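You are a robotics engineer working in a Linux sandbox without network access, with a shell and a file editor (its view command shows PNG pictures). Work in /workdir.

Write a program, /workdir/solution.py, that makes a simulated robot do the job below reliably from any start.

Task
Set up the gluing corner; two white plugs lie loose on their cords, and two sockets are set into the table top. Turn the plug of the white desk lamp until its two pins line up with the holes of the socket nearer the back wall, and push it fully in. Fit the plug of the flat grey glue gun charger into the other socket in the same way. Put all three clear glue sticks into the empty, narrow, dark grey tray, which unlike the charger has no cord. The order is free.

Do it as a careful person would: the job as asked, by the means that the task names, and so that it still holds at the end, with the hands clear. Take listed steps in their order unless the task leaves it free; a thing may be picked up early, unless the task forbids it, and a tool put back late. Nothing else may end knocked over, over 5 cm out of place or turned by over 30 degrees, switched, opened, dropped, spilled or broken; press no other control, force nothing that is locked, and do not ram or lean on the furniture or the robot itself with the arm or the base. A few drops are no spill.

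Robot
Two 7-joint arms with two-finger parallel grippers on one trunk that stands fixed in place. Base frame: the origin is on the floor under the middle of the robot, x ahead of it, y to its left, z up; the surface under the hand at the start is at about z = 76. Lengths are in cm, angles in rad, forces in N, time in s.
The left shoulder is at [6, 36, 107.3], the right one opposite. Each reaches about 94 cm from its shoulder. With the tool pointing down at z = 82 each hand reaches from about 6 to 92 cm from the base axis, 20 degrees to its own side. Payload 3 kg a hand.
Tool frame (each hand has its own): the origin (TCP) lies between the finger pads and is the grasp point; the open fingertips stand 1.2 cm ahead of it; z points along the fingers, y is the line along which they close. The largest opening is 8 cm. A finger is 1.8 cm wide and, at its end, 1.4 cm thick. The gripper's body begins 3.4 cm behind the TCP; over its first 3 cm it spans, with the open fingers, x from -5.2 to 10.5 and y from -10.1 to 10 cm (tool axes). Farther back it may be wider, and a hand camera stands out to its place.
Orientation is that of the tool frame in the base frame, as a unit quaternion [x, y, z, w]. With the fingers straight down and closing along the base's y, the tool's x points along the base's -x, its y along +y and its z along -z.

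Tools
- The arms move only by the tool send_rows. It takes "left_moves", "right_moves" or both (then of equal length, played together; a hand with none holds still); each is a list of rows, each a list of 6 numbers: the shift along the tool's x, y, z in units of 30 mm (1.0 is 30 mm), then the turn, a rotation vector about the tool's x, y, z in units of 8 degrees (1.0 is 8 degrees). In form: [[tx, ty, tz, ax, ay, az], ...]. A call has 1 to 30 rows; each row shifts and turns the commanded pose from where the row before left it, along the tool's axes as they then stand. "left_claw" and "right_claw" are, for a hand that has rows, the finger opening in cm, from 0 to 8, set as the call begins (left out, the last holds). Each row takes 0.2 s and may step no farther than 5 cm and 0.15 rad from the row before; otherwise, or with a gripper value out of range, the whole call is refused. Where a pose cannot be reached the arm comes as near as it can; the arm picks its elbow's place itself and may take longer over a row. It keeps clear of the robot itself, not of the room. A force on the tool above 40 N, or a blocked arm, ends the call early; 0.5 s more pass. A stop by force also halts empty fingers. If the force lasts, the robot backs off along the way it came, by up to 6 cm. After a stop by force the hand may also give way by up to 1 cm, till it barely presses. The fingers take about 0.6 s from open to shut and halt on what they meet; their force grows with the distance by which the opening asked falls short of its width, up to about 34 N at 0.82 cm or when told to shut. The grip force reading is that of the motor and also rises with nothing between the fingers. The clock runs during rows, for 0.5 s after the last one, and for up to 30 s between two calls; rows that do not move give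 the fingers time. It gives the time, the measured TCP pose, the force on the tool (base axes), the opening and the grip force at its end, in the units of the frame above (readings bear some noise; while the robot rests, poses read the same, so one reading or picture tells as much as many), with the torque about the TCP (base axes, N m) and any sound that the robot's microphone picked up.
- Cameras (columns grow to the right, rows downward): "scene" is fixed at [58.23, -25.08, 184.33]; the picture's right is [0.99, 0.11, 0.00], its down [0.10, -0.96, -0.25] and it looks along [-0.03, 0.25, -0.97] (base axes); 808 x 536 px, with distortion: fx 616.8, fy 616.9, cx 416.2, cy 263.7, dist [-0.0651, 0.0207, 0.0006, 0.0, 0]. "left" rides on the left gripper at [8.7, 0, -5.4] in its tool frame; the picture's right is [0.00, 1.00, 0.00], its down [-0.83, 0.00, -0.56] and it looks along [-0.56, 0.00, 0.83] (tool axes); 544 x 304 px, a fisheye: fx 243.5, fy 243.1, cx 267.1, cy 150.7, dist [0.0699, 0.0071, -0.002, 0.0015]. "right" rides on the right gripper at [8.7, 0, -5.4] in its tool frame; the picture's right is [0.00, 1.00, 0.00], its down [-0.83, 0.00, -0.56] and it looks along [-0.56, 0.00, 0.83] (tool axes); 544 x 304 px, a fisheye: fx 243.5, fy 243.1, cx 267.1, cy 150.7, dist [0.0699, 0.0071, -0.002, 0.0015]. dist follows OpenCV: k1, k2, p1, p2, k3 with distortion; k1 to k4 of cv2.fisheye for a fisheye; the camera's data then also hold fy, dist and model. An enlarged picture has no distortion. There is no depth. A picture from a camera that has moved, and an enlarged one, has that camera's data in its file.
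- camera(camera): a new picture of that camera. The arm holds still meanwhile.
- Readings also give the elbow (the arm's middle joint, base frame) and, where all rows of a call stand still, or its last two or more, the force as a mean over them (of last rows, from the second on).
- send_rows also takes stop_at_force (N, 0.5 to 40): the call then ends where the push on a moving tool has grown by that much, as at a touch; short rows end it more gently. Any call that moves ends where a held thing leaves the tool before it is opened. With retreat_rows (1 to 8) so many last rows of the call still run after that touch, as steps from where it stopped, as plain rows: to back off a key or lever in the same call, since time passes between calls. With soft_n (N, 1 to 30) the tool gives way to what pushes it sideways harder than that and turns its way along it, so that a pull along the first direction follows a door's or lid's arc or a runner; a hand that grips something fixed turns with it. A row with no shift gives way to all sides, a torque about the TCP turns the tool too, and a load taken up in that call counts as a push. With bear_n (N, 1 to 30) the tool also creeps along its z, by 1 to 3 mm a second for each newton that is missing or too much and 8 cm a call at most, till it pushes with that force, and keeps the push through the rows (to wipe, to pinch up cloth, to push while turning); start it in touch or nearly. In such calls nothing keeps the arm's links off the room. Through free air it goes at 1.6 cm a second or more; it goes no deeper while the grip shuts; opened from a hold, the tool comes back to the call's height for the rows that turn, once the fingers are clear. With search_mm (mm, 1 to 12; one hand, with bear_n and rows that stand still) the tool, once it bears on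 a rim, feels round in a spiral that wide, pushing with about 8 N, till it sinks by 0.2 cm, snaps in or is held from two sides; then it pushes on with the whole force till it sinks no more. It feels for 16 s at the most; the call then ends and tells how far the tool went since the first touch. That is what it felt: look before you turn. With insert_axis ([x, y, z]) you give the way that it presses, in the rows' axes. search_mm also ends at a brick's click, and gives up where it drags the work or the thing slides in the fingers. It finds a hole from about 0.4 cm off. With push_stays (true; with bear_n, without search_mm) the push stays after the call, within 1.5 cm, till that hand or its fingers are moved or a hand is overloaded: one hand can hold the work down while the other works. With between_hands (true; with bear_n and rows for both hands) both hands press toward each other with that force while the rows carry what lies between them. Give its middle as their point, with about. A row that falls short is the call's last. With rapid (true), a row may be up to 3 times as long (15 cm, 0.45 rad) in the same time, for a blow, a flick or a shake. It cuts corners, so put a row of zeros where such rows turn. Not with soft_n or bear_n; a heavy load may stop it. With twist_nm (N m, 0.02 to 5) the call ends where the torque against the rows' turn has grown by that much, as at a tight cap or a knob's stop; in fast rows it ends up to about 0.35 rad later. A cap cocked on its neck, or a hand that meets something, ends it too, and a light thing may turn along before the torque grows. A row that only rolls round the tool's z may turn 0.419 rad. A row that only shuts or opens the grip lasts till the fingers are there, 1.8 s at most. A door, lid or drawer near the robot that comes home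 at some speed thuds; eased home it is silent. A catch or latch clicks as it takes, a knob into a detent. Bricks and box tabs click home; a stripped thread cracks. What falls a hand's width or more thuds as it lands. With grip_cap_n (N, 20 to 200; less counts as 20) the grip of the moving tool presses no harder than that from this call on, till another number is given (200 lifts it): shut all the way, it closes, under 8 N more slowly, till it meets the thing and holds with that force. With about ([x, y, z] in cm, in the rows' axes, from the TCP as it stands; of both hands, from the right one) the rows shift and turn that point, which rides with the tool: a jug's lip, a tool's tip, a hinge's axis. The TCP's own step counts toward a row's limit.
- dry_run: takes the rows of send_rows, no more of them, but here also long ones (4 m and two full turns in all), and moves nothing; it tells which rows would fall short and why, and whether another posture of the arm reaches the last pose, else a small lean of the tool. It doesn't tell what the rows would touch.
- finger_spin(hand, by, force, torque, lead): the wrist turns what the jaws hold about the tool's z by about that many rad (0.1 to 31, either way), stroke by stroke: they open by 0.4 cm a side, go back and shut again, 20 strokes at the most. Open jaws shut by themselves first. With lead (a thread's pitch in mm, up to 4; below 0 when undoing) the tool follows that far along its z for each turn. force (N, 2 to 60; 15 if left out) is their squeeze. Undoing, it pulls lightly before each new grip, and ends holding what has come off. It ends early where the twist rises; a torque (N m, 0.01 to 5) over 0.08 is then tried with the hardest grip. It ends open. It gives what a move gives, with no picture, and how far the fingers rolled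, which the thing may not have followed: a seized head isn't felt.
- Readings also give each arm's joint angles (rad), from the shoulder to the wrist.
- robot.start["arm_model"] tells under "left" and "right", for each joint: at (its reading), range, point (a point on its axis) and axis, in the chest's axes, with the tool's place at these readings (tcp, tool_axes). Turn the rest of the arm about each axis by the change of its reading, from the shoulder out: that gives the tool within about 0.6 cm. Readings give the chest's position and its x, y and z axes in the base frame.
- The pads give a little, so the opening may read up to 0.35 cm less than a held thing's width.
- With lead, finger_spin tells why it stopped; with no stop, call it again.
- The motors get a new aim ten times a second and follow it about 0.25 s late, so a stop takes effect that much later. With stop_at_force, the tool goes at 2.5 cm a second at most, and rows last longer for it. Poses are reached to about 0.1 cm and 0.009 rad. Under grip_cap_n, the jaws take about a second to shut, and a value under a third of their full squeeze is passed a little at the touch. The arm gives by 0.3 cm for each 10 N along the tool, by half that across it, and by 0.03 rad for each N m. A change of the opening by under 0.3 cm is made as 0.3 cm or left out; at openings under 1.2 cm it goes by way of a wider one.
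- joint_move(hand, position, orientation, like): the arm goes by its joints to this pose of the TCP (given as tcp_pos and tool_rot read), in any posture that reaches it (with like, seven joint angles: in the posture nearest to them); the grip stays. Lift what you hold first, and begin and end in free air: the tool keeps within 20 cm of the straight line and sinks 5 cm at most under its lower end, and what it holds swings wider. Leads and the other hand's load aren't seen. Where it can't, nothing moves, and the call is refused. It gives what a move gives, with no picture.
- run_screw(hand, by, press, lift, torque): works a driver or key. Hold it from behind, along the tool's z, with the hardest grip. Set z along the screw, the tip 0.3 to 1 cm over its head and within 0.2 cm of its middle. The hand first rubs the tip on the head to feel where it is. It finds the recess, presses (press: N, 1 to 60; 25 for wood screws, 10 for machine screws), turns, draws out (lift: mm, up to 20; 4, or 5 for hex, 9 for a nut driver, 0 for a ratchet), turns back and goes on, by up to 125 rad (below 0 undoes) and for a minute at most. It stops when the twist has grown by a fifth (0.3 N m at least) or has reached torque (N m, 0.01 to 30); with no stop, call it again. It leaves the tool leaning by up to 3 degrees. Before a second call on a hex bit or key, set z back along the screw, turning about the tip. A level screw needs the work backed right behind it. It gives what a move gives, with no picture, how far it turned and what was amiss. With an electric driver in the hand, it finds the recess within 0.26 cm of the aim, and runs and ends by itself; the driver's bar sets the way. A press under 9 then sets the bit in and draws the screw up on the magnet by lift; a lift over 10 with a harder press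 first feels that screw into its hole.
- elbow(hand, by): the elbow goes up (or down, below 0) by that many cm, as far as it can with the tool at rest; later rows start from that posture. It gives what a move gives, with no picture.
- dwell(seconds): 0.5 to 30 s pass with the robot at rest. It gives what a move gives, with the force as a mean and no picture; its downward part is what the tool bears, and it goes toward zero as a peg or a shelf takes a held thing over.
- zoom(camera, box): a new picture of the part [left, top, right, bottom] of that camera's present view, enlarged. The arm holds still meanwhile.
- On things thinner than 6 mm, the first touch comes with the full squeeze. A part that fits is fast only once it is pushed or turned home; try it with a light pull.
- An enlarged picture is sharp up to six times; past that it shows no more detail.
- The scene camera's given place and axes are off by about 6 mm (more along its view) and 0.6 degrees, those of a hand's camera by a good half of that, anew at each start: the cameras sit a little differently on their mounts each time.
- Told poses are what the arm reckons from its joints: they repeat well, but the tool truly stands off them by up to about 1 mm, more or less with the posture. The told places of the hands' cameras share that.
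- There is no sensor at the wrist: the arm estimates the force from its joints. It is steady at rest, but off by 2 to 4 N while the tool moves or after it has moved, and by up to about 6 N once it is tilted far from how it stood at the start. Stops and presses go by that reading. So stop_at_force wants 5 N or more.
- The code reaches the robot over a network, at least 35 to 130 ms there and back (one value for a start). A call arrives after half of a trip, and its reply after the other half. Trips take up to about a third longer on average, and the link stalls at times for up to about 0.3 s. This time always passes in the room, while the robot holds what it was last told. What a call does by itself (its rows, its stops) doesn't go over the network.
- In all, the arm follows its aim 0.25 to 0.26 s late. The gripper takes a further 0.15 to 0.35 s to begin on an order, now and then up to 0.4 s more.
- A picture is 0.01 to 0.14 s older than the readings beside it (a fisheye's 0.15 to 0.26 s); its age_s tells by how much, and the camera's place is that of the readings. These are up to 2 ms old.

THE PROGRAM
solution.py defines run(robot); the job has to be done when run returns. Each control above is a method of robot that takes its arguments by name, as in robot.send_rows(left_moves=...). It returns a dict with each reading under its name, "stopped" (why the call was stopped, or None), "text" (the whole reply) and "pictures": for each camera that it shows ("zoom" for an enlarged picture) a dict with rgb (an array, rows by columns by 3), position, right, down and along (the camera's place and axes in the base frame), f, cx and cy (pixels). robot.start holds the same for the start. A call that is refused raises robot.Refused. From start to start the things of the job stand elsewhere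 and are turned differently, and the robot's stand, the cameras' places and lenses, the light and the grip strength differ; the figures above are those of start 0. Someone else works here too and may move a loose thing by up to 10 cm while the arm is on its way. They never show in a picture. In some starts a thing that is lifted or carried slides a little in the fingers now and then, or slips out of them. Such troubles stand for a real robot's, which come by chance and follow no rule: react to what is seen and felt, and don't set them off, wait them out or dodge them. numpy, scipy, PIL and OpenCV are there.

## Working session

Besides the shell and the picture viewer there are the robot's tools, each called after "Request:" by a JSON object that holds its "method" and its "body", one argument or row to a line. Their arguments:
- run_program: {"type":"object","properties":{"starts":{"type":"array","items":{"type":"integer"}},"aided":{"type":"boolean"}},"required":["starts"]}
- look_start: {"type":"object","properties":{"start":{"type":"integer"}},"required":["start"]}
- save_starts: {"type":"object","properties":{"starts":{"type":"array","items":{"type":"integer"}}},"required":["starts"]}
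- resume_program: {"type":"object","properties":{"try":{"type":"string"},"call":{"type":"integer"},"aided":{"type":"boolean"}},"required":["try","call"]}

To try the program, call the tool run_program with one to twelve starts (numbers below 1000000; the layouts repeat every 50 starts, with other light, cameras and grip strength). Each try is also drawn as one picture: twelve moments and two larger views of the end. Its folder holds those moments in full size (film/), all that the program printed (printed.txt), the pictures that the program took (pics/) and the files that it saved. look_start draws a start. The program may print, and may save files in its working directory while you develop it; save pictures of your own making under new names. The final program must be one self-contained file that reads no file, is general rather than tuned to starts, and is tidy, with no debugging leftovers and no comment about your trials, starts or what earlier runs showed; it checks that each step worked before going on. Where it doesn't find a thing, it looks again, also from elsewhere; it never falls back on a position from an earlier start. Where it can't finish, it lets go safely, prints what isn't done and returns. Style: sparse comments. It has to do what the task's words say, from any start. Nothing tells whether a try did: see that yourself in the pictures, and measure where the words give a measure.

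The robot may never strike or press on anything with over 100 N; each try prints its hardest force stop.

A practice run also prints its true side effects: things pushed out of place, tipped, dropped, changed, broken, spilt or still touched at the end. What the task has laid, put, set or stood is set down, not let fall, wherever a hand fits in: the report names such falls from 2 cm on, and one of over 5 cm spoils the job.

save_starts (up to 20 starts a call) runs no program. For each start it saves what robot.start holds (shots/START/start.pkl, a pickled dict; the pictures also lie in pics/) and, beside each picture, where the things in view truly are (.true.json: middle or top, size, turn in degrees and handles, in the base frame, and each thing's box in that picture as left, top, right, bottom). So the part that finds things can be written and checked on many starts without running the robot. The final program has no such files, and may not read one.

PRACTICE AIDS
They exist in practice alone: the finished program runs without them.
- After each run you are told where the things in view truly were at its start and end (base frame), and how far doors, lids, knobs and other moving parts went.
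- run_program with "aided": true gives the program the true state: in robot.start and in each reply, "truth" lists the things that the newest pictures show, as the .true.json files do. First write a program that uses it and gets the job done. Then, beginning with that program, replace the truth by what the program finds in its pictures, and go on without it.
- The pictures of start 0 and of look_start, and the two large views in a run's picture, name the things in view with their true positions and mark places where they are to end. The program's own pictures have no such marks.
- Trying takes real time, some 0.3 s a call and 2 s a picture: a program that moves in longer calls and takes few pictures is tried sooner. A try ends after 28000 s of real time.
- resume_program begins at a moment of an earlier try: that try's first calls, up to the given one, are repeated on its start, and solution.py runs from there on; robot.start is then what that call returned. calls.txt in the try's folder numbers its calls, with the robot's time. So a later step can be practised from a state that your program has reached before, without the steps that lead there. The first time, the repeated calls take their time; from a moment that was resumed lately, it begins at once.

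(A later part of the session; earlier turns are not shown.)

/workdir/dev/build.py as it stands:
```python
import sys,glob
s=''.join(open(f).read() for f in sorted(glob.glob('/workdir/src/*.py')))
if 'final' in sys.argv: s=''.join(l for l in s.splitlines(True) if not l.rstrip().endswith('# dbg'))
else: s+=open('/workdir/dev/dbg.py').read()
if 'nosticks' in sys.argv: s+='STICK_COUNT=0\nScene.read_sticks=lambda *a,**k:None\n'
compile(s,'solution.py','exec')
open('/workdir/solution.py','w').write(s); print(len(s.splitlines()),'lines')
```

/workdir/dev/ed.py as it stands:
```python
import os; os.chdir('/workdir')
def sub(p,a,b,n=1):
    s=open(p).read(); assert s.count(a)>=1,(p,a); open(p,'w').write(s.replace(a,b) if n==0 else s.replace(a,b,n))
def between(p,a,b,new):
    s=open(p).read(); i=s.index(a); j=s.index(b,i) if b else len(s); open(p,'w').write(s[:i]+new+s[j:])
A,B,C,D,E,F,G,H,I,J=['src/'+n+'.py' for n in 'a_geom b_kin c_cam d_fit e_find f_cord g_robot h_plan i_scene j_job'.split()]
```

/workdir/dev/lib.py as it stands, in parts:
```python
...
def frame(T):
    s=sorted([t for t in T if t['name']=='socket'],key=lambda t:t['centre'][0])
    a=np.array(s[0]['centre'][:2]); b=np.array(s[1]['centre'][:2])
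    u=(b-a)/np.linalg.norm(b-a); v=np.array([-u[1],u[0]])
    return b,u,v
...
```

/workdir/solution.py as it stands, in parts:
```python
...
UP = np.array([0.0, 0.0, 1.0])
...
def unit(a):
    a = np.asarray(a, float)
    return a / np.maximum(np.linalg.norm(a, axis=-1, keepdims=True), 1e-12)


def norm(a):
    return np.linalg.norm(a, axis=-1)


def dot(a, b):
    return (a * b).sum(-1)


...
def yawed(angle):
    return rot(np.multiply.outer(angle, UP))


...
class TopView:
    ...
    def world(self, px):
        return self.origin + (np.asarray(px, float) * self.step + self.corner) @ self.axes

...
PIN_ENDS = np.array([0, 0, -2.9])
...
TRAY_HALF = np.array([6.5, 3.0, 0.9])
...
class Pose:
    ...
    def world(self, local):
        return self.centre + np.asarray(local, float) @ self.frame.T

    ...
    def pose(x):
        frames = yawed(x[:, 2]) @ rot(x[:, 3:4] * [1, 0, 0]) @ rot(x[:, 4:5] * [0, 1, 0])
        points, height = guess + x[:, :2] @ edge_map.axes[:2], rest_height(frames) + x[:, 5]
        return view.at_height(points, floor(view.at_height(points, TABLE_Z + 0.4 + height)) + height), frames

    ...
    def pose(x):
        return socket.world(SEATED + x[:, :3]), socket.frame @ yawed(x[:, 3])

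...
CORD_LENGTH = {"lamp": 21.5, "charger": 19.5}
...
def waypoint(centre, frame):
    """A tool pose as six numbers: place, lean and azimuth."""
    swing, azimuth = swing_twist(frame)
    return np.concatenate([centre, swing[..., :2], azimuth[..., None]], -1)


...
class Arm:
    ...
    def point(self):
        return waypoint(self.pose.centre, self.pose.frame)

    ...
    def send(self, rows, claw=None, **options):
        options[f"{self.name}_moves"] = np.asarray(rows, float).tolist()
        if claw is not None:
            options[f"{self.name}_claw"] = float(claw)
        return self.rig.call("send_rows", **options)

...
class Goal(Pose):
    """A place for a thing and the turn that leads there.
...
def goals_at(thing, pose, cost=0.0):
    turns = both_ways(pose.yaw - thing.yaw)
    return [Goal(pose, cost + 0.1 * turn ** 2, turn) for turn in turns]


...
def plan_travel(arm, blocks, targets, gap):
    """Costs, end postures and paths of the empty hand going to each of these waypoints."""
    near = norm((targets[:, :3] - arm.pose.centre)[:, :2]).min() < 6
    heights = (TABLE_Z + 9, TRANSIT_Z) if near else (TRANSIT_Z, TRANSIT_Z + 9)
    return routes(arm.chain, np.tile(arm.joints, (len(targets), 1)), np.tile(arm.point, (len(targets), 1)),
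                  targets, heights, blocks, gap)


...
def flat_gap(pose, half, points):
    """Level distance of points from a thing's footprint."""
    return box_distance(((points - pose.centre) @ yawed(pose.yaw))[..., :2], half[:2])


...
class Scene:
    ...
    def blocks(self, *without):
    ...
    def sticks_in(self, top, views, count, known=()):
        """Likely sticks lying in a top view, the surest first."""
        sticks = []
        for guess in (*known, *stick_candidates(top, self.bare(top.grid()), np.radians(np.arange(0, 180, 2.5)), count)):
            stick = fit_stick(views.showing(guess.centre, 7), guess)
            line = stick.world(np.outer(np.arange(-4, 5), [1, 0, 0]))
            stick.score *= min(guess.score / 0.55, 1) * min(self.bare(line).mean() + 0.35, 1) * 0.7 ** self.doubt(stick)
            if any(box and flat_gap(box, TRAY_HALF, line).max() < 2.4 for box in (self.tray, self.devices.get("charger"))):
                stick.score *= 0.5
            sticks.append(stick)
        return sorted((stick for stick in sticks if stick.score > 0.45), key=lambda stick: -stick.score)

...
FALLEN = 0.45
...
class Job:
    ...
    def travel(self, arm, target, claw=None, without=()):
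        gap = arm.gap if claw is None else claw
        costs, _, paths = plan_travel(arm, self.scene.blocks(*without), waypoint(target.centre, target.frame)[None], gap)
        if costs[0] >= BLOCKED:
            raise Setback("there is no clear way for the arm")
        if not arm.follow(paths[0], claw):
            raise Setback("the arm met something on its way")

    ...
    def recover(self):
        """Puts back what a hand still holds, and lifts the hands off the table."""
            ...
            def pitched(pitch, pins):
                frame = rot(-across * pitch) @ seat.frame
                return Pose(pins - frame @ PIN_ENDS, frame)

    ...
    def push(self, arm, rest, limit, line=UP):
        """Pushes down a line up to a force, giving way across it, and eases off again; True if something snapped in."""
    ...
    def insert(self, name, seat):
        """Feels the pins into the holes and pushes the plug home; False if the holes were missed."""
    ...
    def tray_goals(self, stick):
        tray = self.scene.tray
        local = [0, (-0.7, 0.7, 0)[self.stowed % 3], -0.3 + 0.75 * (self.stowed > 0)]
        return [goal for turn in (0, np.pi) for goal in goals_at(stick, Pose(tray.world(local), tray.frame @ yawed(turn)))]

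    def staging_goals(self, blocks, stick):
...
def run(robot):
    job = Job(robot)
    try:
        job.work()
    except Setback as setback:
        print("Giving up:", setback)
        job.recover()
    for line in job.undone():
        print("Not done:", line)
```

```bash
cd /workdir && awk 'length>120 && !/# dbg$/ {print FILENAME": "$0}' src/*.py; cat src/e_find.py
```

```text
src/d_fit.py:             rows += [(0, y, SLEEVE_END[2], 0, side, 0, 2.2 / count, SLEEVE_RADIUS) for y in np.linspace(-2.2, -3.2, count)]
src/h_plan.py:             via[:, :2] = chain.shoulder[:2] + unit(out) * np.clip(norm(out) - 6, 45, 62 if load is None else 90)[:, None]
src/i_scene.py:         line = np.concatenate([np.linspace(self.plugs[name].centre, self.sockets[name].centre, stages), self.cords[name]])
src/i_scene.py:         device = self.devices.get(name) or Pose(plug.world([0, -CORD_LENGTH[name] - 8, 0]), plug.frame @ yawed(np.pi / 2))
src/i_scene.py:         """Extra heights that take the charger's cord over the lamp's plug, or let a folded cord drop clear of the pins."""
src/i_scene.py:             if any(box and flat_gap(box, TRAY_HALF, line).max() < 2.4 for box in (self.tray, self.devices.get("charger"))):
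src/j_job.py:         costs, _, paths = plan_travel(arm, self.scene.blocks(*without), waypoint(target.centre, target.frame)[None], gap)
src/j_job.py:             goals += [Goal(pitched(pitch, seat.world(PIN_ENDS + short * UP)), cost + 20 * (abs(pitch) + short), turn, ending)
src/j_job.py:         """Places near a plug from where it is easier to go on even after its cord has sprung back, or else nearer ones."""
src/j_job.py:         for rolled, left in [(0, (0, 0.2, 0.38)), (roll, [roll])] if roll > FALLEN else [(0, {0, roll * (roll > 0.15)})]:
src/j_job.py:         """Pinches a cord somewhere along a path, at the first of these heights where it runs, and pulls it to a goal."""
src/j_job.py:         shadow = max(dot(lens, ahead) + (2 - dot(lens, ahead)) * (lens[2] + lift + 1.2) / (lens[2] + z) for z in (-1.2, 1.2))
src/j_job.py:             heard += arm.send(np.zeros((2, 6)), bear_n=12, search_mm=5, insert_axis=(-UP @ arm.pose.frame).tolist())["text"]
src/j_job.py:         snapped = self.push(arm, rest, 33, arm.pose.world(tip) - self.scene.sockets[name].centre + 0.5 * UP) or snapped or "snap" in heard
src/j_job.py:         return [goal for turn in (0, np.pi) for goal in goals_at(stick, Pose(tray.world(local), tray.frame @ yawed(turn)))]
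# ---------------------------------------------------------------- finding things

SOCKET_SPACING = 19.5
PLATE_HALF = np.array([4.2, 4.2])
PLATE_Z = TABLE_Z + 0.9
HOLES = np.array([[0, -0.95, 0], [0, 0.95, 0]])
TRAY_HALF = np.array([6.5, 3.0, 0.9])
CHARGER_HALF = np.array([5.9, 3.3, 1.05])
CHARGER_RIMS = [((5.9, 3.3), -1.0), ((5.9, 3.3), 0.1), ((4.9, 2.85), 1.05), ((4.55, 2.5), 1.05)]
STICK_HALF, STICK_RADIUS = 5.0, 0.35
# Edges of a finger's black pad, y counted from its gripping face.
PAD_EDGES = np.array([[[0.88, 0.1, 0.93], [0.88, 0.93, 0.93]], [[0.88, 0.93, 0.73], [0.88, 0.93, -0.58]],
                      [[-0.88, 0.1, -0.58], [-0.88, 0.8, -0.58]], [[0.88, 0.8, -0.58], [-0.88, 0.8, -0.58]]])
# The hand's body hides from its camera what lies behind this edge.
PALM_EDGE = np.array([1.6, 0, -3.4])


class Pose:
    def __init__(self, centre, frame, score=0.0):
        self.centre, self.frame, self.score = np.array(centre, float), frame, score

    def world(self, local):
        return self.centre + np.asarray(local, float) @ self.frame.T

    def carrying(self, other):
        return Pose(self.world(other.centre), self.frame @ other.frame, other.score)

    def inverse(self):
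        return Pose(self.local(np.zeros(3)), self.frame.T, self.score)

    def raised(self, height):
        return Pose(self.centre + height * UP, self.frame, self.score)

    def local(self, points):
        return (np.asarray(points, float) - self.centre) @ self.frame

    @property
    def yaw(self):
        return bearing(self.frame[:, 1]) - np.pi / 2

    @property
    def tilt(self):
        return np.arccos(np.clip(self.frame[2, 2], -1, 1))


def rectangle(half, spacing, trim=0.0):
    """Points round a level rectangle, with their outward normals."""
    points, normals = [], []
    for axis, sign in itertools.product((0, 1), (-1, 1)):
        length = half[1 - axis] - trim
        for t in np.linspace(-length, length, int(2 * length / spacing) + 2):
            normals.append(sign * np.eye(3)[axis])
            points.append(normals[-1] * half[axis] + t * np.eye(3)[1 - axis])
    return np.array(points), np.array(normals)


def outline_maps(top, outline, angles, blur, floor, image=None):
    """For each angle, how clearly a light (above 0) or dark shape lies round each pixel."""
    gy, gx = np.gradient(top.blurred(blur, image))
    level = np.hypot(gx, gy) + floor * top.step / blur
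    points, normals = outline
    reach = int(norm(points).max() / top.step) + 2
    maps = []
    for angle in angles:
        turn = yawed(angle - top.angle)
        at = np.rint(points @ turn.T / top.step).astype(int) + reach
        total = 0
        for slope, share in zip((gx, gy), (normals @ turn.T).T):
            kernel = np.zeros((2 * reach + 1,) * 2, np.float32)
            np.add.at(kernel, (at[:, 1], at[:, 0]), -share / len(points))
            total = total + cv2.filter2D(slope / level, -1, kernel, borderType=cv2.BORDER_CONSTANT)
        maps.append(total)
    return np.array(maps)


def filled_maps(top, half, angles, image):
    """For each angle, the mean of an image over an oblong round each pixel."""
    reach = int(norm(half[:2]) / top.step) + 1
    y, x = np.mgrid[-reach:reach + 1, -reach:reach + 1] * top.step
    kernels = [(np.abs(np.dstack([x, y]) @ yawed(angle - top.angle)[:2, :2]) < half[:2]).all(2) for angle in angles]
    return np.array([cv2.filter2D(image.astype(np.float32), -1, kernel / kernel.sum()) for kernel in kernels])


def peaks(top, maps, angles, apart, count):
    """The best places of a stack of score maps, as level poses."""
    best, found = maps.max(0) * top.seen, []
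    for _ in range(count):
        row, column = np.unravel_index(best.argmax(), best.shape)
        if best[row, column] <= 0:
            break
        angle = angles[maps[:, row, column].argmax()]
        found.append(Pose(top.world([column, row]), yawed(angle), best[row, column]))
        cv2.circle(best, (int(column), int(row)), int(apart / top.step), 0, -1)
    return found


def table_candidates(views):
    """Likely places of the pair of sockets, as poses at the far one with x toward the wall."""
    top = TopView(views, [0, 0, PLATE_Z], 0.0, (25, 115), (-105, 75), 0.3)
    angles = np.radians(np.arange(-80, 81, 2.5))
    maps = np.maximum(outline_maps(top, rectangle(PLATE_HALF, top.step, 0.4), angles, 0.3, 0.01), 0)
    maps += np.clip(top.blurred(2.0) - top.blurred(0.7), 0, 0.05) * 3 * (maps > 0.15)
    for k, angle in enumerate(angles):
        shift = heading(angle)[1::-1] * SOCKET_SPACING / top.step
        near = ndimage.shift(maps[k], np.rint(shift), order=0)
        maps[k] = np.sqrt(maps[k] * near)
    return peaks(top, maps, angles, 5.0, 4)


def fit_socket(view, guess, reach):
    """Refines a socket's place by its plate, its ring and its holes."""
    edge_map = EdgeMap(view, guess.centre, 6.5 + reach)
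    points, normals = rectangle(PLATE_HALF - 0.05, 0.8, 0.8)
    points[:, 2] = -0.1
    round_ = heading(np.linspace(0, 2 * np.pi, 16, endpoint=False))
    points = np.concatenate([points, 2.5 * round_, *(hole + 0.28 * round_ for hole in HOLES)])
    tangents = np.cross(UP, np.concatenate([normals, round_, round_, round_]))
    dark = cv2.GaussianBlur(edge_map.grey, (0, 0), 0.7 / edge_map.step)
    dark -= cv2.GaussianBlur(edge_map.grey, (0, 0), 0.15 / edge_map.step)

    def score(x, slack):
        turn, centre = inv(guess.frame @ yawed(x[:, 2])), guess.centre + x[:, None] * [1, 1, 0]
        holes = sample(dark, edge_map.project(centre + HOLES @ turn))
        outline = edge_map.support(centre + points @ turn, tangents @ turn, slack)
        return outline.mean(1) + 0.3 * np.tanh(holes).mean(1)

    line = np.arange(-reach, reach + 0.01, 0.2)
    x = np.array(list(itertools.product(line, line, (-0.04, 0, 0.04))))
    x = x[np.argsort(-score(x, 0.2))[:3]]
    x, _ = climb(lambda x: score(x, 0.1), x, [0.08, 0.08, 0.02])
    x, value = climb(lambda x: score(x, 0), x[:1], [0.03, 0.03, 0.01])
    return Pose(guess.centre + x[0] * [1, 1, 0], guess.frame @ yawed(x[0, 2]), value[0])


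def table_view(views, table, z, step, along=(-74, 9), across=(-14, 64)):
    return TopView(views, [*table.centre[:2], z], table.yaw, along, across, step)


def box_candidates(top, free):
    """Dark, bluish oblongs like the tray and the charger, each with how dark it is inside."""
    angles = np.radians(np.arange(0, 180, 3.0))
    half = (TRAY_HALF + CHARGER_HALF) / 2
    grey, blue = (image - np.median(image[free & top.seen]) for image in (top.grey, top.blurred(0.2, top.blue)))
    tinted = np.clip(blue / 0.05, 0, 1) * np.clip((0.4 - blue) / 0.1, 0, 1)
    dull = 3 * np.clip(blue, -0.05, 0.15) - grey
    maps = np.maximum(*(outline_maps(top, rectangle(size, top.step, 0.4), angles, 0.4, 0.06, dull)
                        for size in (half, CHARGER_HALF + 0.2)))
    maps *= filled_maps(top, half - 0.8, angles, tinted) * free
    inside, outside = (rectangle(half + grow, 0.5)[0] for grow in (-1.2, 2.5))
    found = [box for box in peaks(top, maps, angles, 3.0, 5) if box.score > 0.3]
    for box in found:
        box.dark = (np.percentile(sample(grey, top.pixels(box.world(outside))), 65)
                    - np.percentile(sample(grey, top.pixels(box.world(inside))), 30))
    return found


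def spot(view, points, size):
    """How much darker than its surroundings the darkest of these places is."""
    blur = size / view.pixel(points.reshape(-1, 3)[0])
    px = view.project(points)
    return (sample(view.log_grey(3 * blur), px) - sample(view.log_grey(blur), px)).max(-1)


def lamp_candidates(top):
    """The lamp's round foot, x toward its key."""
    round_ = heading(np.linspace(0, 2 * np.pi, 200, endpoint=False))
    maps = outline_maps(top, (7.6 * round_, round_), [0], 0.35, 0.015)
    dark = top.blurred(1.5) - top.blurred(0.5)
    lamps = peaks(top, maps, [0.0], 4.0, 1)
    for lamp in lamps:
        key = np.max([sample(dark, top.pixels(lamp.world(r * round_))) for r in (4.5, 5, 5.5)], 0).argmax()
        lamp.centre, lamp.frame = lamp.centre - 2 * UP, yawed(bearing(round_[key]))
    return lamps


def fit_level(score, guess, reach):
    """Refines a level pose by a score of (centres, frames, slack)."""
    def value(slack):
        return lambda x: score(guess.centre + x[:, None, :3], inv(guess.frame @ yawed(x[:, 3])), slack)

    along, across = (np.arange(-far, far + 0.01, 0.25) for far in reach)
    x = np.array(list(itertools.product(along, across, [0], (-0.06, -0.03, 0, 0.03, 0.06))))
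    x = x[np.argsort(-value(0.25)(x))[:6]]
    x, _ = climb(value(0.12), x, [0.12, 0.12, 0, 0.015])
    x, values = climb(value(0), x[:3], [0.05, 0.05, 0, 0.008])
    return Pose(guess.centre + x[0, :3], guess.frame @ yawed(x[0, 3]), values[0])


def fit_tray(view, guess, reach):
    """Refines the tray's pose; the score is the share of its outline that parts dark from light."""
    points, normals = rectangle(TRAY_HALF, 0.4, 0.6)
    walls_in_sight = dot(guess.local(view.position) - points, normals) > 0
    points[:, 2] = np.where(walls_in_sight, -1, 1) * TRAY_HALF[2]
    grey = view.log_grey(0.06 / view.pixel(guess.centre))

    def score(centres, turns, slack):
        outer, inner = (centres + (points + at * normals) @ turns for at in (0.2 + slack, -0.2 - slack))
        contrast = sample(grey, view.project(outer)) - sample(grey, view.project(inner))
        return np.where(view.shows(outer), np.clip(contrast / 0.4, 0, 1), 0.35).mean(1)

    return fit_level(score, guess, reach)


def fit_charger(view, guess):
    """The charger's pose, x toward its cord: the end without the dot. Its two brass contacts score."""
    edge_map = EdgeMap(view, guess.centre, 9.0)
    parts = [rectangle(half, 0.7, 0.6) for half, _ in CHARGER_RIMS]
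    points = np.concatenate([part[0] + z * UP for part, (_, z) in zip(parts, CHARGER_RIMS)])
    tangents = np.cross(UP, np.concatenate([part[1] for part in parts]))
    charger = fit_level(lambda centres, turns, slack:
                        edge_map.support(centres + points @ turns, tangents @ turns, slack).mean(1), guess, (1, 1))
    top = TopView([view], charger.centre, charger.yaw, (-4, 4), (-2, 2), 0.05)
    brass = top.blurred(0.4, top.blue) - top.blurred(0.08, top.blue)
    contacts = np.minimum(brass[20:60, 36:76], 0.06) + np.minimum(brass[20:60, 84:124], 0.06)
    evidence = max(contacts.max() - 3 * np.percentile(np.abs(brass), 85), 0) / 0.12
    near = np.array(list(itertools.product(np.arange(5.1, 5.9, 0.1), np.arange(-0.4, 0.5, 0.1), [0.1])))
    front, back = (spot(view, charger.world(near * [side, 1, 1]), 0.1) for side in (1, -1))
    return Pose(charger.centre, charger.frame @ yawed(np.pi * (front > back)), charger.score + 0.6 * evidence)


# The ways a plug can lie, as its pitch and its roll about the cord.
PLUG_LIES = ([(pitch, 0) for pitch in (-1.15, -0.75, -0.4, 0, 0.45, 0.85)]
             + [(0, roll) for roll in (-1.57, -1.05, -0.55, 0.55, 1.05, 1.57, np.pi)])


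def plug_candidates(top, free):
    """Smooth, light oblongs like an upright plug, and rings of sharp edges like the rim of a fallen one."""
    grey, blue = (top.blurred(0.6, image) - np.median(image[free]) for image in (top.grey, top.blue))
    free = free & (grey > -0.4) & (np.abs(blue) < 0.055)
    angles = np.radians(np.arange(0, 180, 10.0))
    oblongs = np.maximum(*(outline_maps(top, rectangle(half, top.step, 0.4), angles, 0.2, 0.004) - rarity
                           for half, rarity in ((PLUG_HALF, 0), (PLUG_HALF[::-1], 0.08))))
    oblongs -= np.minimum(8 * top.blurred(0.6, np.abs(top.blurred(0.1) - top.blurred(0.3))), 0.2)
    slopes = np.dstack(np.gradient(top.blurred(0.1) - top.blurred(0.4)))
    slopes /= norm(slopes)[..., None] + 0.008
    disc = cv2.getStructuringElement(cv2.MORPH_ELLIPSE, (9, 9))
    rings = np.mean([ndimage.shift(cv2.dilate(np.abs(slopes @ way) ** 3, disc), np.rint(-2.1 * way / top.step), order=0)
                     for way in heading(np.arange(16) * np.pi / 8)[:, :2]], 0)
    return peaks(top, oblongs * free, angles, 3.0, 5) + peaks(top, (rings[None] - 0.08) * free, angles, 3.0, 5)


def fit_plug(view, guess, reach, scene, known=None):
    """Finds the pose of a plug near a point: upright, fallen or standing in a socket.

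    A known turn counts where the picture hides the cord's sleeve."""
    edge_map, floor = EdgeMap(view, guess, 4.8 + reach), scene.floor
    for socket in scene.sockets.values():
        edge_map.discount(socket.world(rectangle(PLATE_HALF, 0.2)[0]))

    def pose(x):
        frames = yawed(x[:, 2]) @ rot(x[:, 3:4] * [1, 0, 0]) @ rot(x[:, 4:5] * [0, 1, 0])
        points, height = guess + x[:, :2] @ edge_map.axes[:2], rest_height(frames) + x[:, 5]
        return view.at_height(points, floor(view.at_height(points, TABLE_Z + 0.4 + height)) + height), frames

    def score(shape, slack):
        return lambda x: (shape.match(edge_map, *pose(x), slack) - 0.06 * x[:, 3] ** 2
                          - np.minimum(0.15 * x[:, 4] ** 2, 0.04) - 0.015 * np.log1p((x[:, 5] / 0.25) ** 2)
                          - (0 if known is None else 0.12 * (np.cos(x[:, 2] - known) < 0.7)))

    line = np.arange(-reach, reach + 0.01, 0.4)
    yaws = np.arange(24) * np.pi / 12
    starts = []
    for lie, quarter in itertools.product(PLUG_LIES, np.split(yaws, 4)):
        x = np.array([(a, b, yaw, *lie, 0) for a in line for b in line for yaw in quarter])
        starts.append(x[score(ROUGH_PLUG, 0.4)(x).argmax()])
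    x, _ = climb(score(ROUGH_PLUG, 0.25), starts, [0.2, 0.2, 0.1, 0.2, 0.12, 0.1], 5, 30)
    x, _ = climb(score(ROUGH_PLUG, 0.15), x[:14], [0.1, 0.1, 0.06, 0.1, 0.08, 0.15], 5)
    x = np.concatenate([x[:6], x[:3] * [1, 1, 1, -1, -1, 1] + [0, 0, np.pi, 0, 0, 0]])
    x, _ = climb(score(FINE_PLUG, 0.08), x, [0.06, 0.06, 0.04, 0.08, 0.08, 0.3], 8)
    x, values = climb(score(FINE_PLUG, 0), x[:5], [0.02, 0.02, 0.015, 0.03, 0.03, 0.15], 8)
    centres, frames = pose(x)
    found = Pose(centres[0], frames[0], values[0])
    for socket in scene.sockets.values():
        if norm((view.at_height(found.centre, PLATE_Z + 2) - socket.centre)[:2]) < 1.5:
            return max(found, fit_plugged(view, socket), key=lambda plug: plug.score - 0.05 * (plug is found))
    return found


def fit_plugged(view, socket):
    """The pose of a plug whose pins are in a socket's holes, however deep."""
    edge_map = EdgeMap(view, socket.centre + 2 * UP, 5.5)

    def pose(x):
        return socket.world(SEATED + x[:, :3]), socket.frame @ yawed(x[:, 3])

    def score(slack):
        return lambda x: (FINE_PLUG.match(edge_map, *pose(x), slack, PLATE_Z + 0.1) - 0.3 * norm(x[:, :2]) ** 2
                          - np.abs(x[:, 2] - np.clip(x[:, 2], -0.1, PIN_LENGTH)) - np.cos(x[:, 3]) ** 2)

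    x = [(0, 0, height, turn) for height in (0, 0.5, 1.0, 1.5) for turn in (np.pi / 2, -np.pi / 2)]
    x, _ = climb(score(0.12), x, [0.12, 0.12, 0.15, 0.02])
    x, values = climb(score(0), x[:4], [0.04, 0.04, 0.08, 0.01], 8)
    centres, frames = pose(x)
    return Pose(centres[0], frames[0], values[0])


def fit_held_plug(view, tool, guess, floor=-np.inf, felt=None):
    """A plug's pose in the tool frame; the pads leave it free only in their own plane.

    The outline tells little of its pitch: that comes from the guess, or from where the pins were
    felt along the x of a pose."""
    edge_map = EdgeMap(view, tool.world(guess.centre), 4.6, 0.35)
    pinched = guess.frame[:, np.abs(guess.frame[1]).argmax()]
    flush = rot(np.cross(pinched, [0, np.sign(pinched[1]), 0])) @ guess.frame

    def pose(x):
        return guess.centre * [1, 0, 1] + x[:, :3], rot(x[:, 3:]) @ flush

    def score(shape, slack):
        def value(x):
            centres, frames = pose(x)
            doubt = np.log1p((x / [1.5, 0.2, 1.5, 0.06, 0.7 if felt else 0.12, 0.06]) ** 2).sum(1)
            if felt:
                doubt += (felt.local(tool.world(centres + frames @ PIN_ENDS))[:, 0] / 0.25) ** 2
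            return shape.match(edge_map, tool.world(centres), tool.frame @ frames, slack, floor) - 0.03 * doubt
        return value

    line = np.arange(-1.5, 1.51, 0.15)
    pitches = np.radians(np.arange(-40, 41, 5))
    x = np.array(list(itertools.product(line, [0], line, [0], pitches, [0])))
    values = score(ROUGH_PLUG, 0.15)(x).reshape(-1, len(pitches))
    x = x.reshape(-1, len(pitches), 6)[values.argmax(0), np.arange(len(pitches))]
    x, _ = climb(score(FINE_PLUG, 0.08), x, [0.08, 0.05, 0.08, 0.03, 0.04, 0.03], 9)
    x, values = climb(score(FINE_PLUG, 0), x[:6], [0.03, 0.02, 0.03, 0.005, 0.02, 0.005], 12, 60, 0.8)
    centres, frames = pose(x)
    return Pose(centres[0], frames[0], values[0])


def faint_marks(top, free):
    """Fine detail of the plain surface, and a mask of where the surface is plain."""
    scaled = np.clip((top.grey - np.median(top.grey[free])) * 100 + 170, 0, 255).astype(np.uint8)
    coarse = cv2.medianBlur(scaled, 2 * int(1.0 / top.step) + 1)
    jump = cv2.morphologyEx(coarse, cv2.MORPH_GRADIENT, np.ones((2 * int(0.2 / top.step) + 1,) * 2))
    tint = top.blurred(0.15, top.blue)
    plain = free & top.seen & (jump < 11) & (np.abs(scaled - coarse.astype(int)) < 28)
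    plain &= ndimage.binary_erosion(np.abs(tint - np.percentile(tint[free], 65)) < 0.08, border_value=1,
                                    iterations=int(0.2 / top.step) + 1)
    parts, _ = ndimage.label(plain)
    plain &= (np.bincount(parts.ravel()) * top.step ** 2 > 15)[parts]
    weight = plain.astype(np.float32)
    fine, wide = (top.blurred(cm, top.grey * weight) / (top.blurred(cm, weight) + 1e-6) for cm in (0.08, 0.35))
    return (fine - wide) * weight, weight


def stick_candidates(top, free, angles, count):
    """Faint straight marks that are as long as a glue stick and end there."""
    fine, weight = faint_marks(top, free)
    if not weight.any():
        return []
    noise = np.median(np.abs(fine[weight > 0]))
    height, width = fine.shape
    size = int(np.hypot(height, width))
    cells = lambda cm: int(round(cm / top.step))
    across = lambda image: cv2.blur(image, (1, cells(0.55) * 2 + 1))
    maps = []
    for angle in angles:
        warp = cv2.getRotationMatrix2D((width / 2, height / 2), np.degrees(angle - top.angle), 1)
        warp[:, 2] += (size - np.array([width, height])) / 2
        piece, valid = (cv2.blur(cv2.warpAffine(image, warp, (size, size)), (cells(1.0) * 2 + 1, 1))
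                        for image in (fine, weight))
        inner, known = ([np.roll(image, cells(at), 1) for at in (-4, -2, 0, 2, 4)] for image in (piece, valid))
        mean, share = sum(inner) / np.maximum(sum(known), 3), across(sum(known) / 5)
        power = across(mean * mean)
        misfit = across(sum((part - mean * w) ** 2 for part, w in zip(inner, known))) / 5
        beyond = sum(np.abs(across(np.roll(piece, cells(at), 1) * mean)) for at in (-6.4, 6.4))
        beside = np.minimum(np.roll(power, cells(1.3), 0), np.roll(power, -cells(1.3), 0))
        value = (power - misfit - beyond) / (power + 2 * beside + noise ** 2 + (power / 0.04) ** 2 + 1e-9)
        value *= power / (cv2.dilate(power, np.ones((cells(2), 1))) + 1e-12) * np.minimum(share + 0.1, 1)
        maps.append(cv2.warpAffine(value, warp, (width, height), flags=cv2.WARP_INVERSE_MAP | 1) * free)
    found = []
    for stick in peaks(top, np.array(maps), angles, 1.2, 4 * count):
        if all(segment_gap(stick, other) > 1.0 for other in found):
            found.append(stick)
    return found[:count]


def segment_gap(a, b):
    """Mean distance of one stick's middle part from another stick's line."""
    local = b.local(a.world(np.outer((-2, 0, 2), [1, 0, 0])))
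    return box_distance(local[:, :2], np.array([STICK_HALF, 0])).mean()


def fit_stick(view, guess):
    """Refines a stick's place; the score tells how crisp and how well bounded its mark is."""
    step = 0.05
    top = TopView([view], guess.centre, guess.yaw, (-9, 9.01), (-3, 3.01), step)
    fine, weight = faint_marks(top, top.seen)
    along, across = np.arange(-180, 181) * step, np.arange(-40, 41) * step

    def strip(image, slope):
        px = np.stack(np.broadcast_arrays(along + 9, across[:, None] + 3 + slope * along), -1)
        return sample(image, px / step)

    def profile(patch, valid, span):
        return (patch * valid)[:, span].sum(1) / (valid[:, span].sum(1) + 10)

    middle, core = np.abs(along) < 4, np.abs(across) < 1.0
    slope = max(np.linspace(-0.08, 0.08, 33),
                key=lambda s: norm(np.diff(profile(strip(fine, s), strip(weight, s), middle))[core[1:]]))
    patch, valid = strip(fine, slope), strip(weight, slope)
    shape = profile(patch, valid, middle)
    crisp = shape - ndimage.gaussian_filter1d(shape, 0.1 / step)
    energy = ndimage.uniform_filter1d(crisp ** 2, int(0.9 / step))
    offset = across[(ndimage.gaussian_filter1d(energy, 4) * core).argmax()]
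    near = np.abs(across - offset) < 0.6
    presence = crisp[near] @ patch[near] / (crisp[near] @ shape[near] + 1e-12)
    evidence = np.clip(presence - 0.5, -0.6, 0.6) * valid[near].mean(0) ** 2
    fit = ndimage.uniform_filter1d(evidence, int(2 * STICK_HALF / step) + 1, mode="constant")
    shift = along[(fit - 0.001 * along ** 2 - (np.abs(along) > 2)).argmax()]
    inside = np.abs(along - shift) < STICK_HALF
    ends = np.abs(np.abs(along - shift) - STICK_HALF - 1.5) < 1.2
    known = valid[near].mean(0) ** 2
    bounded = (evidence[inside].sum() / (known[inside].sum() + 1)
               - (evidence + 0.5 * known)[ends].sum() / (known[ends].sum() + 1))
    floor = np.median(np.abs(crisp[np.abs(across - offset) > 0.9])) + 1e-4
    yellow = strip(np.log((top.rgb[..., 1] + 6) / (top.rgb[..., 2] + 6)), slope)
    sides = [(np.abs(across - offset - s) < 0.3)[:, None] & inside & (valid > 0.9) for s in (-1, 1)]
    border = abs(np.median(yellow[sides[0]]) - np.median(yellow[sides[1]])) if min(map(np.sum, sides)) > 500 else 0
    score = min(crisp[near].std() / floor / 7, shape[near].std() / 0.01, bounded / 0.35, 0.02 / (border + 1e-6), 1)
    return Pose(guess.world([shift, offset + slope * shift, 0]), guess.frame @ yawed(slope), score)
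```

```bash
cd /workdir && python3 - <<'E'
import sys; sys.path.insert(0,'dev')
from ed import *
sub(D,"SLEEVE_RADIUS) for y in np.linspace(-2.2, -3.2, count)]","SLEEVE_RADIUS)\n                     for y in np.linspace(-2.2, -3.2, count)]")
sub(H,"            via[:, :2] = chain.shoulder[:2] + unit(out) * np.clip(norm(out) - 6, 45, 62 if load is None else 90)[:, None]\n",
"            reach = np.clip(norm(out) - 6, 45, 62 if load is None else 90)\n            via[:, :2] = chain.shoulder[:2] + unit(out) * reach[:, None]\n")
sub(I,"""        line = np.concatenate([np.linspace(self.plugs[name].centre, self.sockets[name].centre, stages), self.cords[name]])
        return cKDTree(line[:, :2])""","""        way = np.linspace(self.plugs[name].centre, self.sockets[name].centre, stages)
        return cKDTree(np.concatenate([way, self.cords[name]])[:, :2])""")
sub(I,"""        device = self.devices.get(name) or Pose(plug.world([0, -CORD_LENGTH[name] - 8, 0]), plug.frame @ yawed(np.pi / 2))
""","""        behind = Pose(plug.world([0, -CORD_LENGTH[name] - 8, 0]), plug.frame @ yawed(np.pi / 2))
        device = self.devices.get(name, behind)
""")
sub(I,"Extra heights that take the charger's cord over the lamp's plug, or let a folded cord drop clear of the pins.","Extra heights that take the charger's cord over the lamp's plug, or let a folded cord clear the pins.")
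sub(I,"""            if any(box and flat_gap(box, TRAY_HALF, line).max() < 2.4 for box in (self.tray, self.devices.get("charger"))):
""","""            if any(flat_gap(box, TRAY_HALF, line).max() < 2.4 for box in boxes):
""")
sub(I,"""        sticks = []
        for guess in (*known""","""        sticks, boxes = [], [box for box in (self.tray, self.devices.get("charger")) if box]
        for guess in (*known""")
sub(J,"""        gap = arm.gap if claw is None else claw
        costs, _, paths = plan_travel(arm, self.scene.blocks(*without), waypoint(target.centre, target.frame)[None], gap)
""","""        point, gap = waypoint(target.centre, target.frame), arm.gap if claw is None else claw
        costs, _, paths = plan_travel(arm, self.scene.blocks(*without), point[None], gap)
""")
sub(J,"""            goals += [Goal(pitched(pitch, seat.world(PIN_ENDS + short * UP)), cost + 20 * (abs(pitch) + short), turn, ending)
                      for pitch in (0, -0.09, 0.09) for short in (0, 0.6)]
""","""            for pitch, short in itertools.product((0, -0.09, 0.09), (0, 0.6)):
                pins = seat.world(PIN_ENDS + short * UP)
                goals.append(Goal(pitched(pitch, pins), cost + 20 * (abs(pitch) + short), turn, ending))
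""")
sub(J,"Places near a plug from where it is easier to go on even after its cord has sprung back, or else nearer ones.","Places near a plug from where it is easier to go on after its cord has sprung back, or else nearer ones.")
sub(J,"""        for rolled, left in [(0, (0, 0.2, 0.38)), (roll, [roll])] if roll > FALLEN else [(0, {0, roll * (roll > 0.15)})]:
""","""        rolls = [(0, (0, 0.2, 0.38)), (roll, [roll])] if roll > FALLEN else [(0, {0, roll * (roll > 0.15)})]
        for rolled, left in rolls:
""")
sub(J,"Pinches a cord somewhere along a path, at the first of these heights where it runs, and pulls it to a goal.","Pinches a cord along a path, at the first of these heights where it runs, and pulls it to a goal.")
sub(J,"""        shadow = max(dot(lens, ahead) + (2 - dot(lens, ahead)) * (lens[2] + lift + 1.2) / (lens[2] + z) for z in (-1.2, 1.2))
""","""        out = dot(lens, ahead)
        shadow = max(out + (2 - out) * (lens[2] + lift + 1.2) / (lens[2] + z) for z in (-1.2, 1.2))
""")
sub(J,"""            heard += arm.send(np.zeros((2, 6)), bear_n=12, search_mm=5, insert_axis=(-UP @ arm.pose.frame).tolist())["text"]
""","""            down = -UP @ arm.pose.frame
            heard += arm.send(np.zeros((2, 6)), bear_n=12, search_mm=5, insert_axis=down.tolist())["text"]
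""")
sub(J,"""        snapped = self.push(arm, rest, 33, arm.pose.world(tip) - self.scene.sockets[name].centre + 0.5 * UP) or snapped or "snap" in heard
""","""        line = arm.pose.world(tip) - self.scene.sockets[name].centre + 0.5 * UP
        snapped = self.push(arm, rest, 33, line) or snapped or "snap" in heard
""")
sub(J,"""        local = [0, (-0.7, 0.7, 0)[self.stowed % 3], -0.3 + 0.75 * (self.stowed > 0)]
        return [goal for turn in (0, np.pi) for goal in goals_at(stick, Pose(tray.world(local), tray.frame @ yawed(turn)))]
""","""        place = tray.world([0, (-0.7, 0.7, 0)[self.stowed % 3], -0.3 + 0.75 * (self.stowed > 0)])
        return [goal for turn in (0, np.pi) for goal in goals_at(stick, Pose(place, tray.frame @ yawed(turn)))]
""")
sub(E,"""
    @property
    def tilt(self):
        return np.arccos(np.clip(self.frame[2, 2], -1, 1))
""","")
sub(E,"""

def rectangle(half""","""Pose.tilt = property(lambda self: np.arccos(np.clip(self.frame[2, 2], -1, 1)))  # dbg


def rectangle(half""")
sub(J,"""        print("Giving up:", setback)
        job.recover()
""","""        print("Giving up:", setback)
        with contextlib.suppress(Setback):
            job.recover()
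""")
s=open(C).read(); open(C,'w').write(s.rstrip('\n')+'\n\n\n')
s=open(D).read(); open(D,'w').write(s.lstrip('\n'))
E
python3 dev/build.py final && awk 'length>120' solution.py; grep -n -B6 -A3 "def rectangle" solution.py; grep -n "note(\|check(\|dump(\|DEBUG" solution.py; python3 -c "
import re; s=open('solution.py').read(); print(len(re.findall(r'\n\n\n\n',s)))"; grep -n -i "trial\|start " solution.py | head -20
```

```text
2648 lines
510-
511-    @property
512-    def yaw(self):
513-        return bearing(self.frame[:, 1]) - np.pi / 2
514-
515-
516:def rectangle(half, spacing, trim=0.0):
517-    """Points round a level rectangle, with their outward normals."""
518-    points, normals = [], []
519-    for axis, sign in itertools.product((0, 1), (-1, 1)):
0
143:            trials, _ = self.track(q + np.outer([-0.1, 0, 0.1], idle), p, R)
144:            q = trials[self.forward(trials)[2][:, 3, 2].argmax()]
375:    """Improves each start by a narrowing random search; returns them, best first, with scores."""
382:        trials = mean[:, None] + random.standard_normal((count, tries, steps.shape[1])) @ steps
383:        trials[:, 0], trials[:, 1] = best, mean
384:        values = score(trials.reshape(-1, size)).reshape(count, tries)
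386:        chosen = trials[rows[:, None], order]
1321:    """The best way from each start to its goal: up, across and down. Returns costs, postures, paths.
1324:    how far the turn there is ahead of half the whole turn, and extra heights at the start and there."""
1594:Ending = collections.namedtuple("Ending", "seat cost start turn via")
```

```bash
cd /workdir && cp solution.py dev/solution_final_076.py
```

```text
(no output)
```

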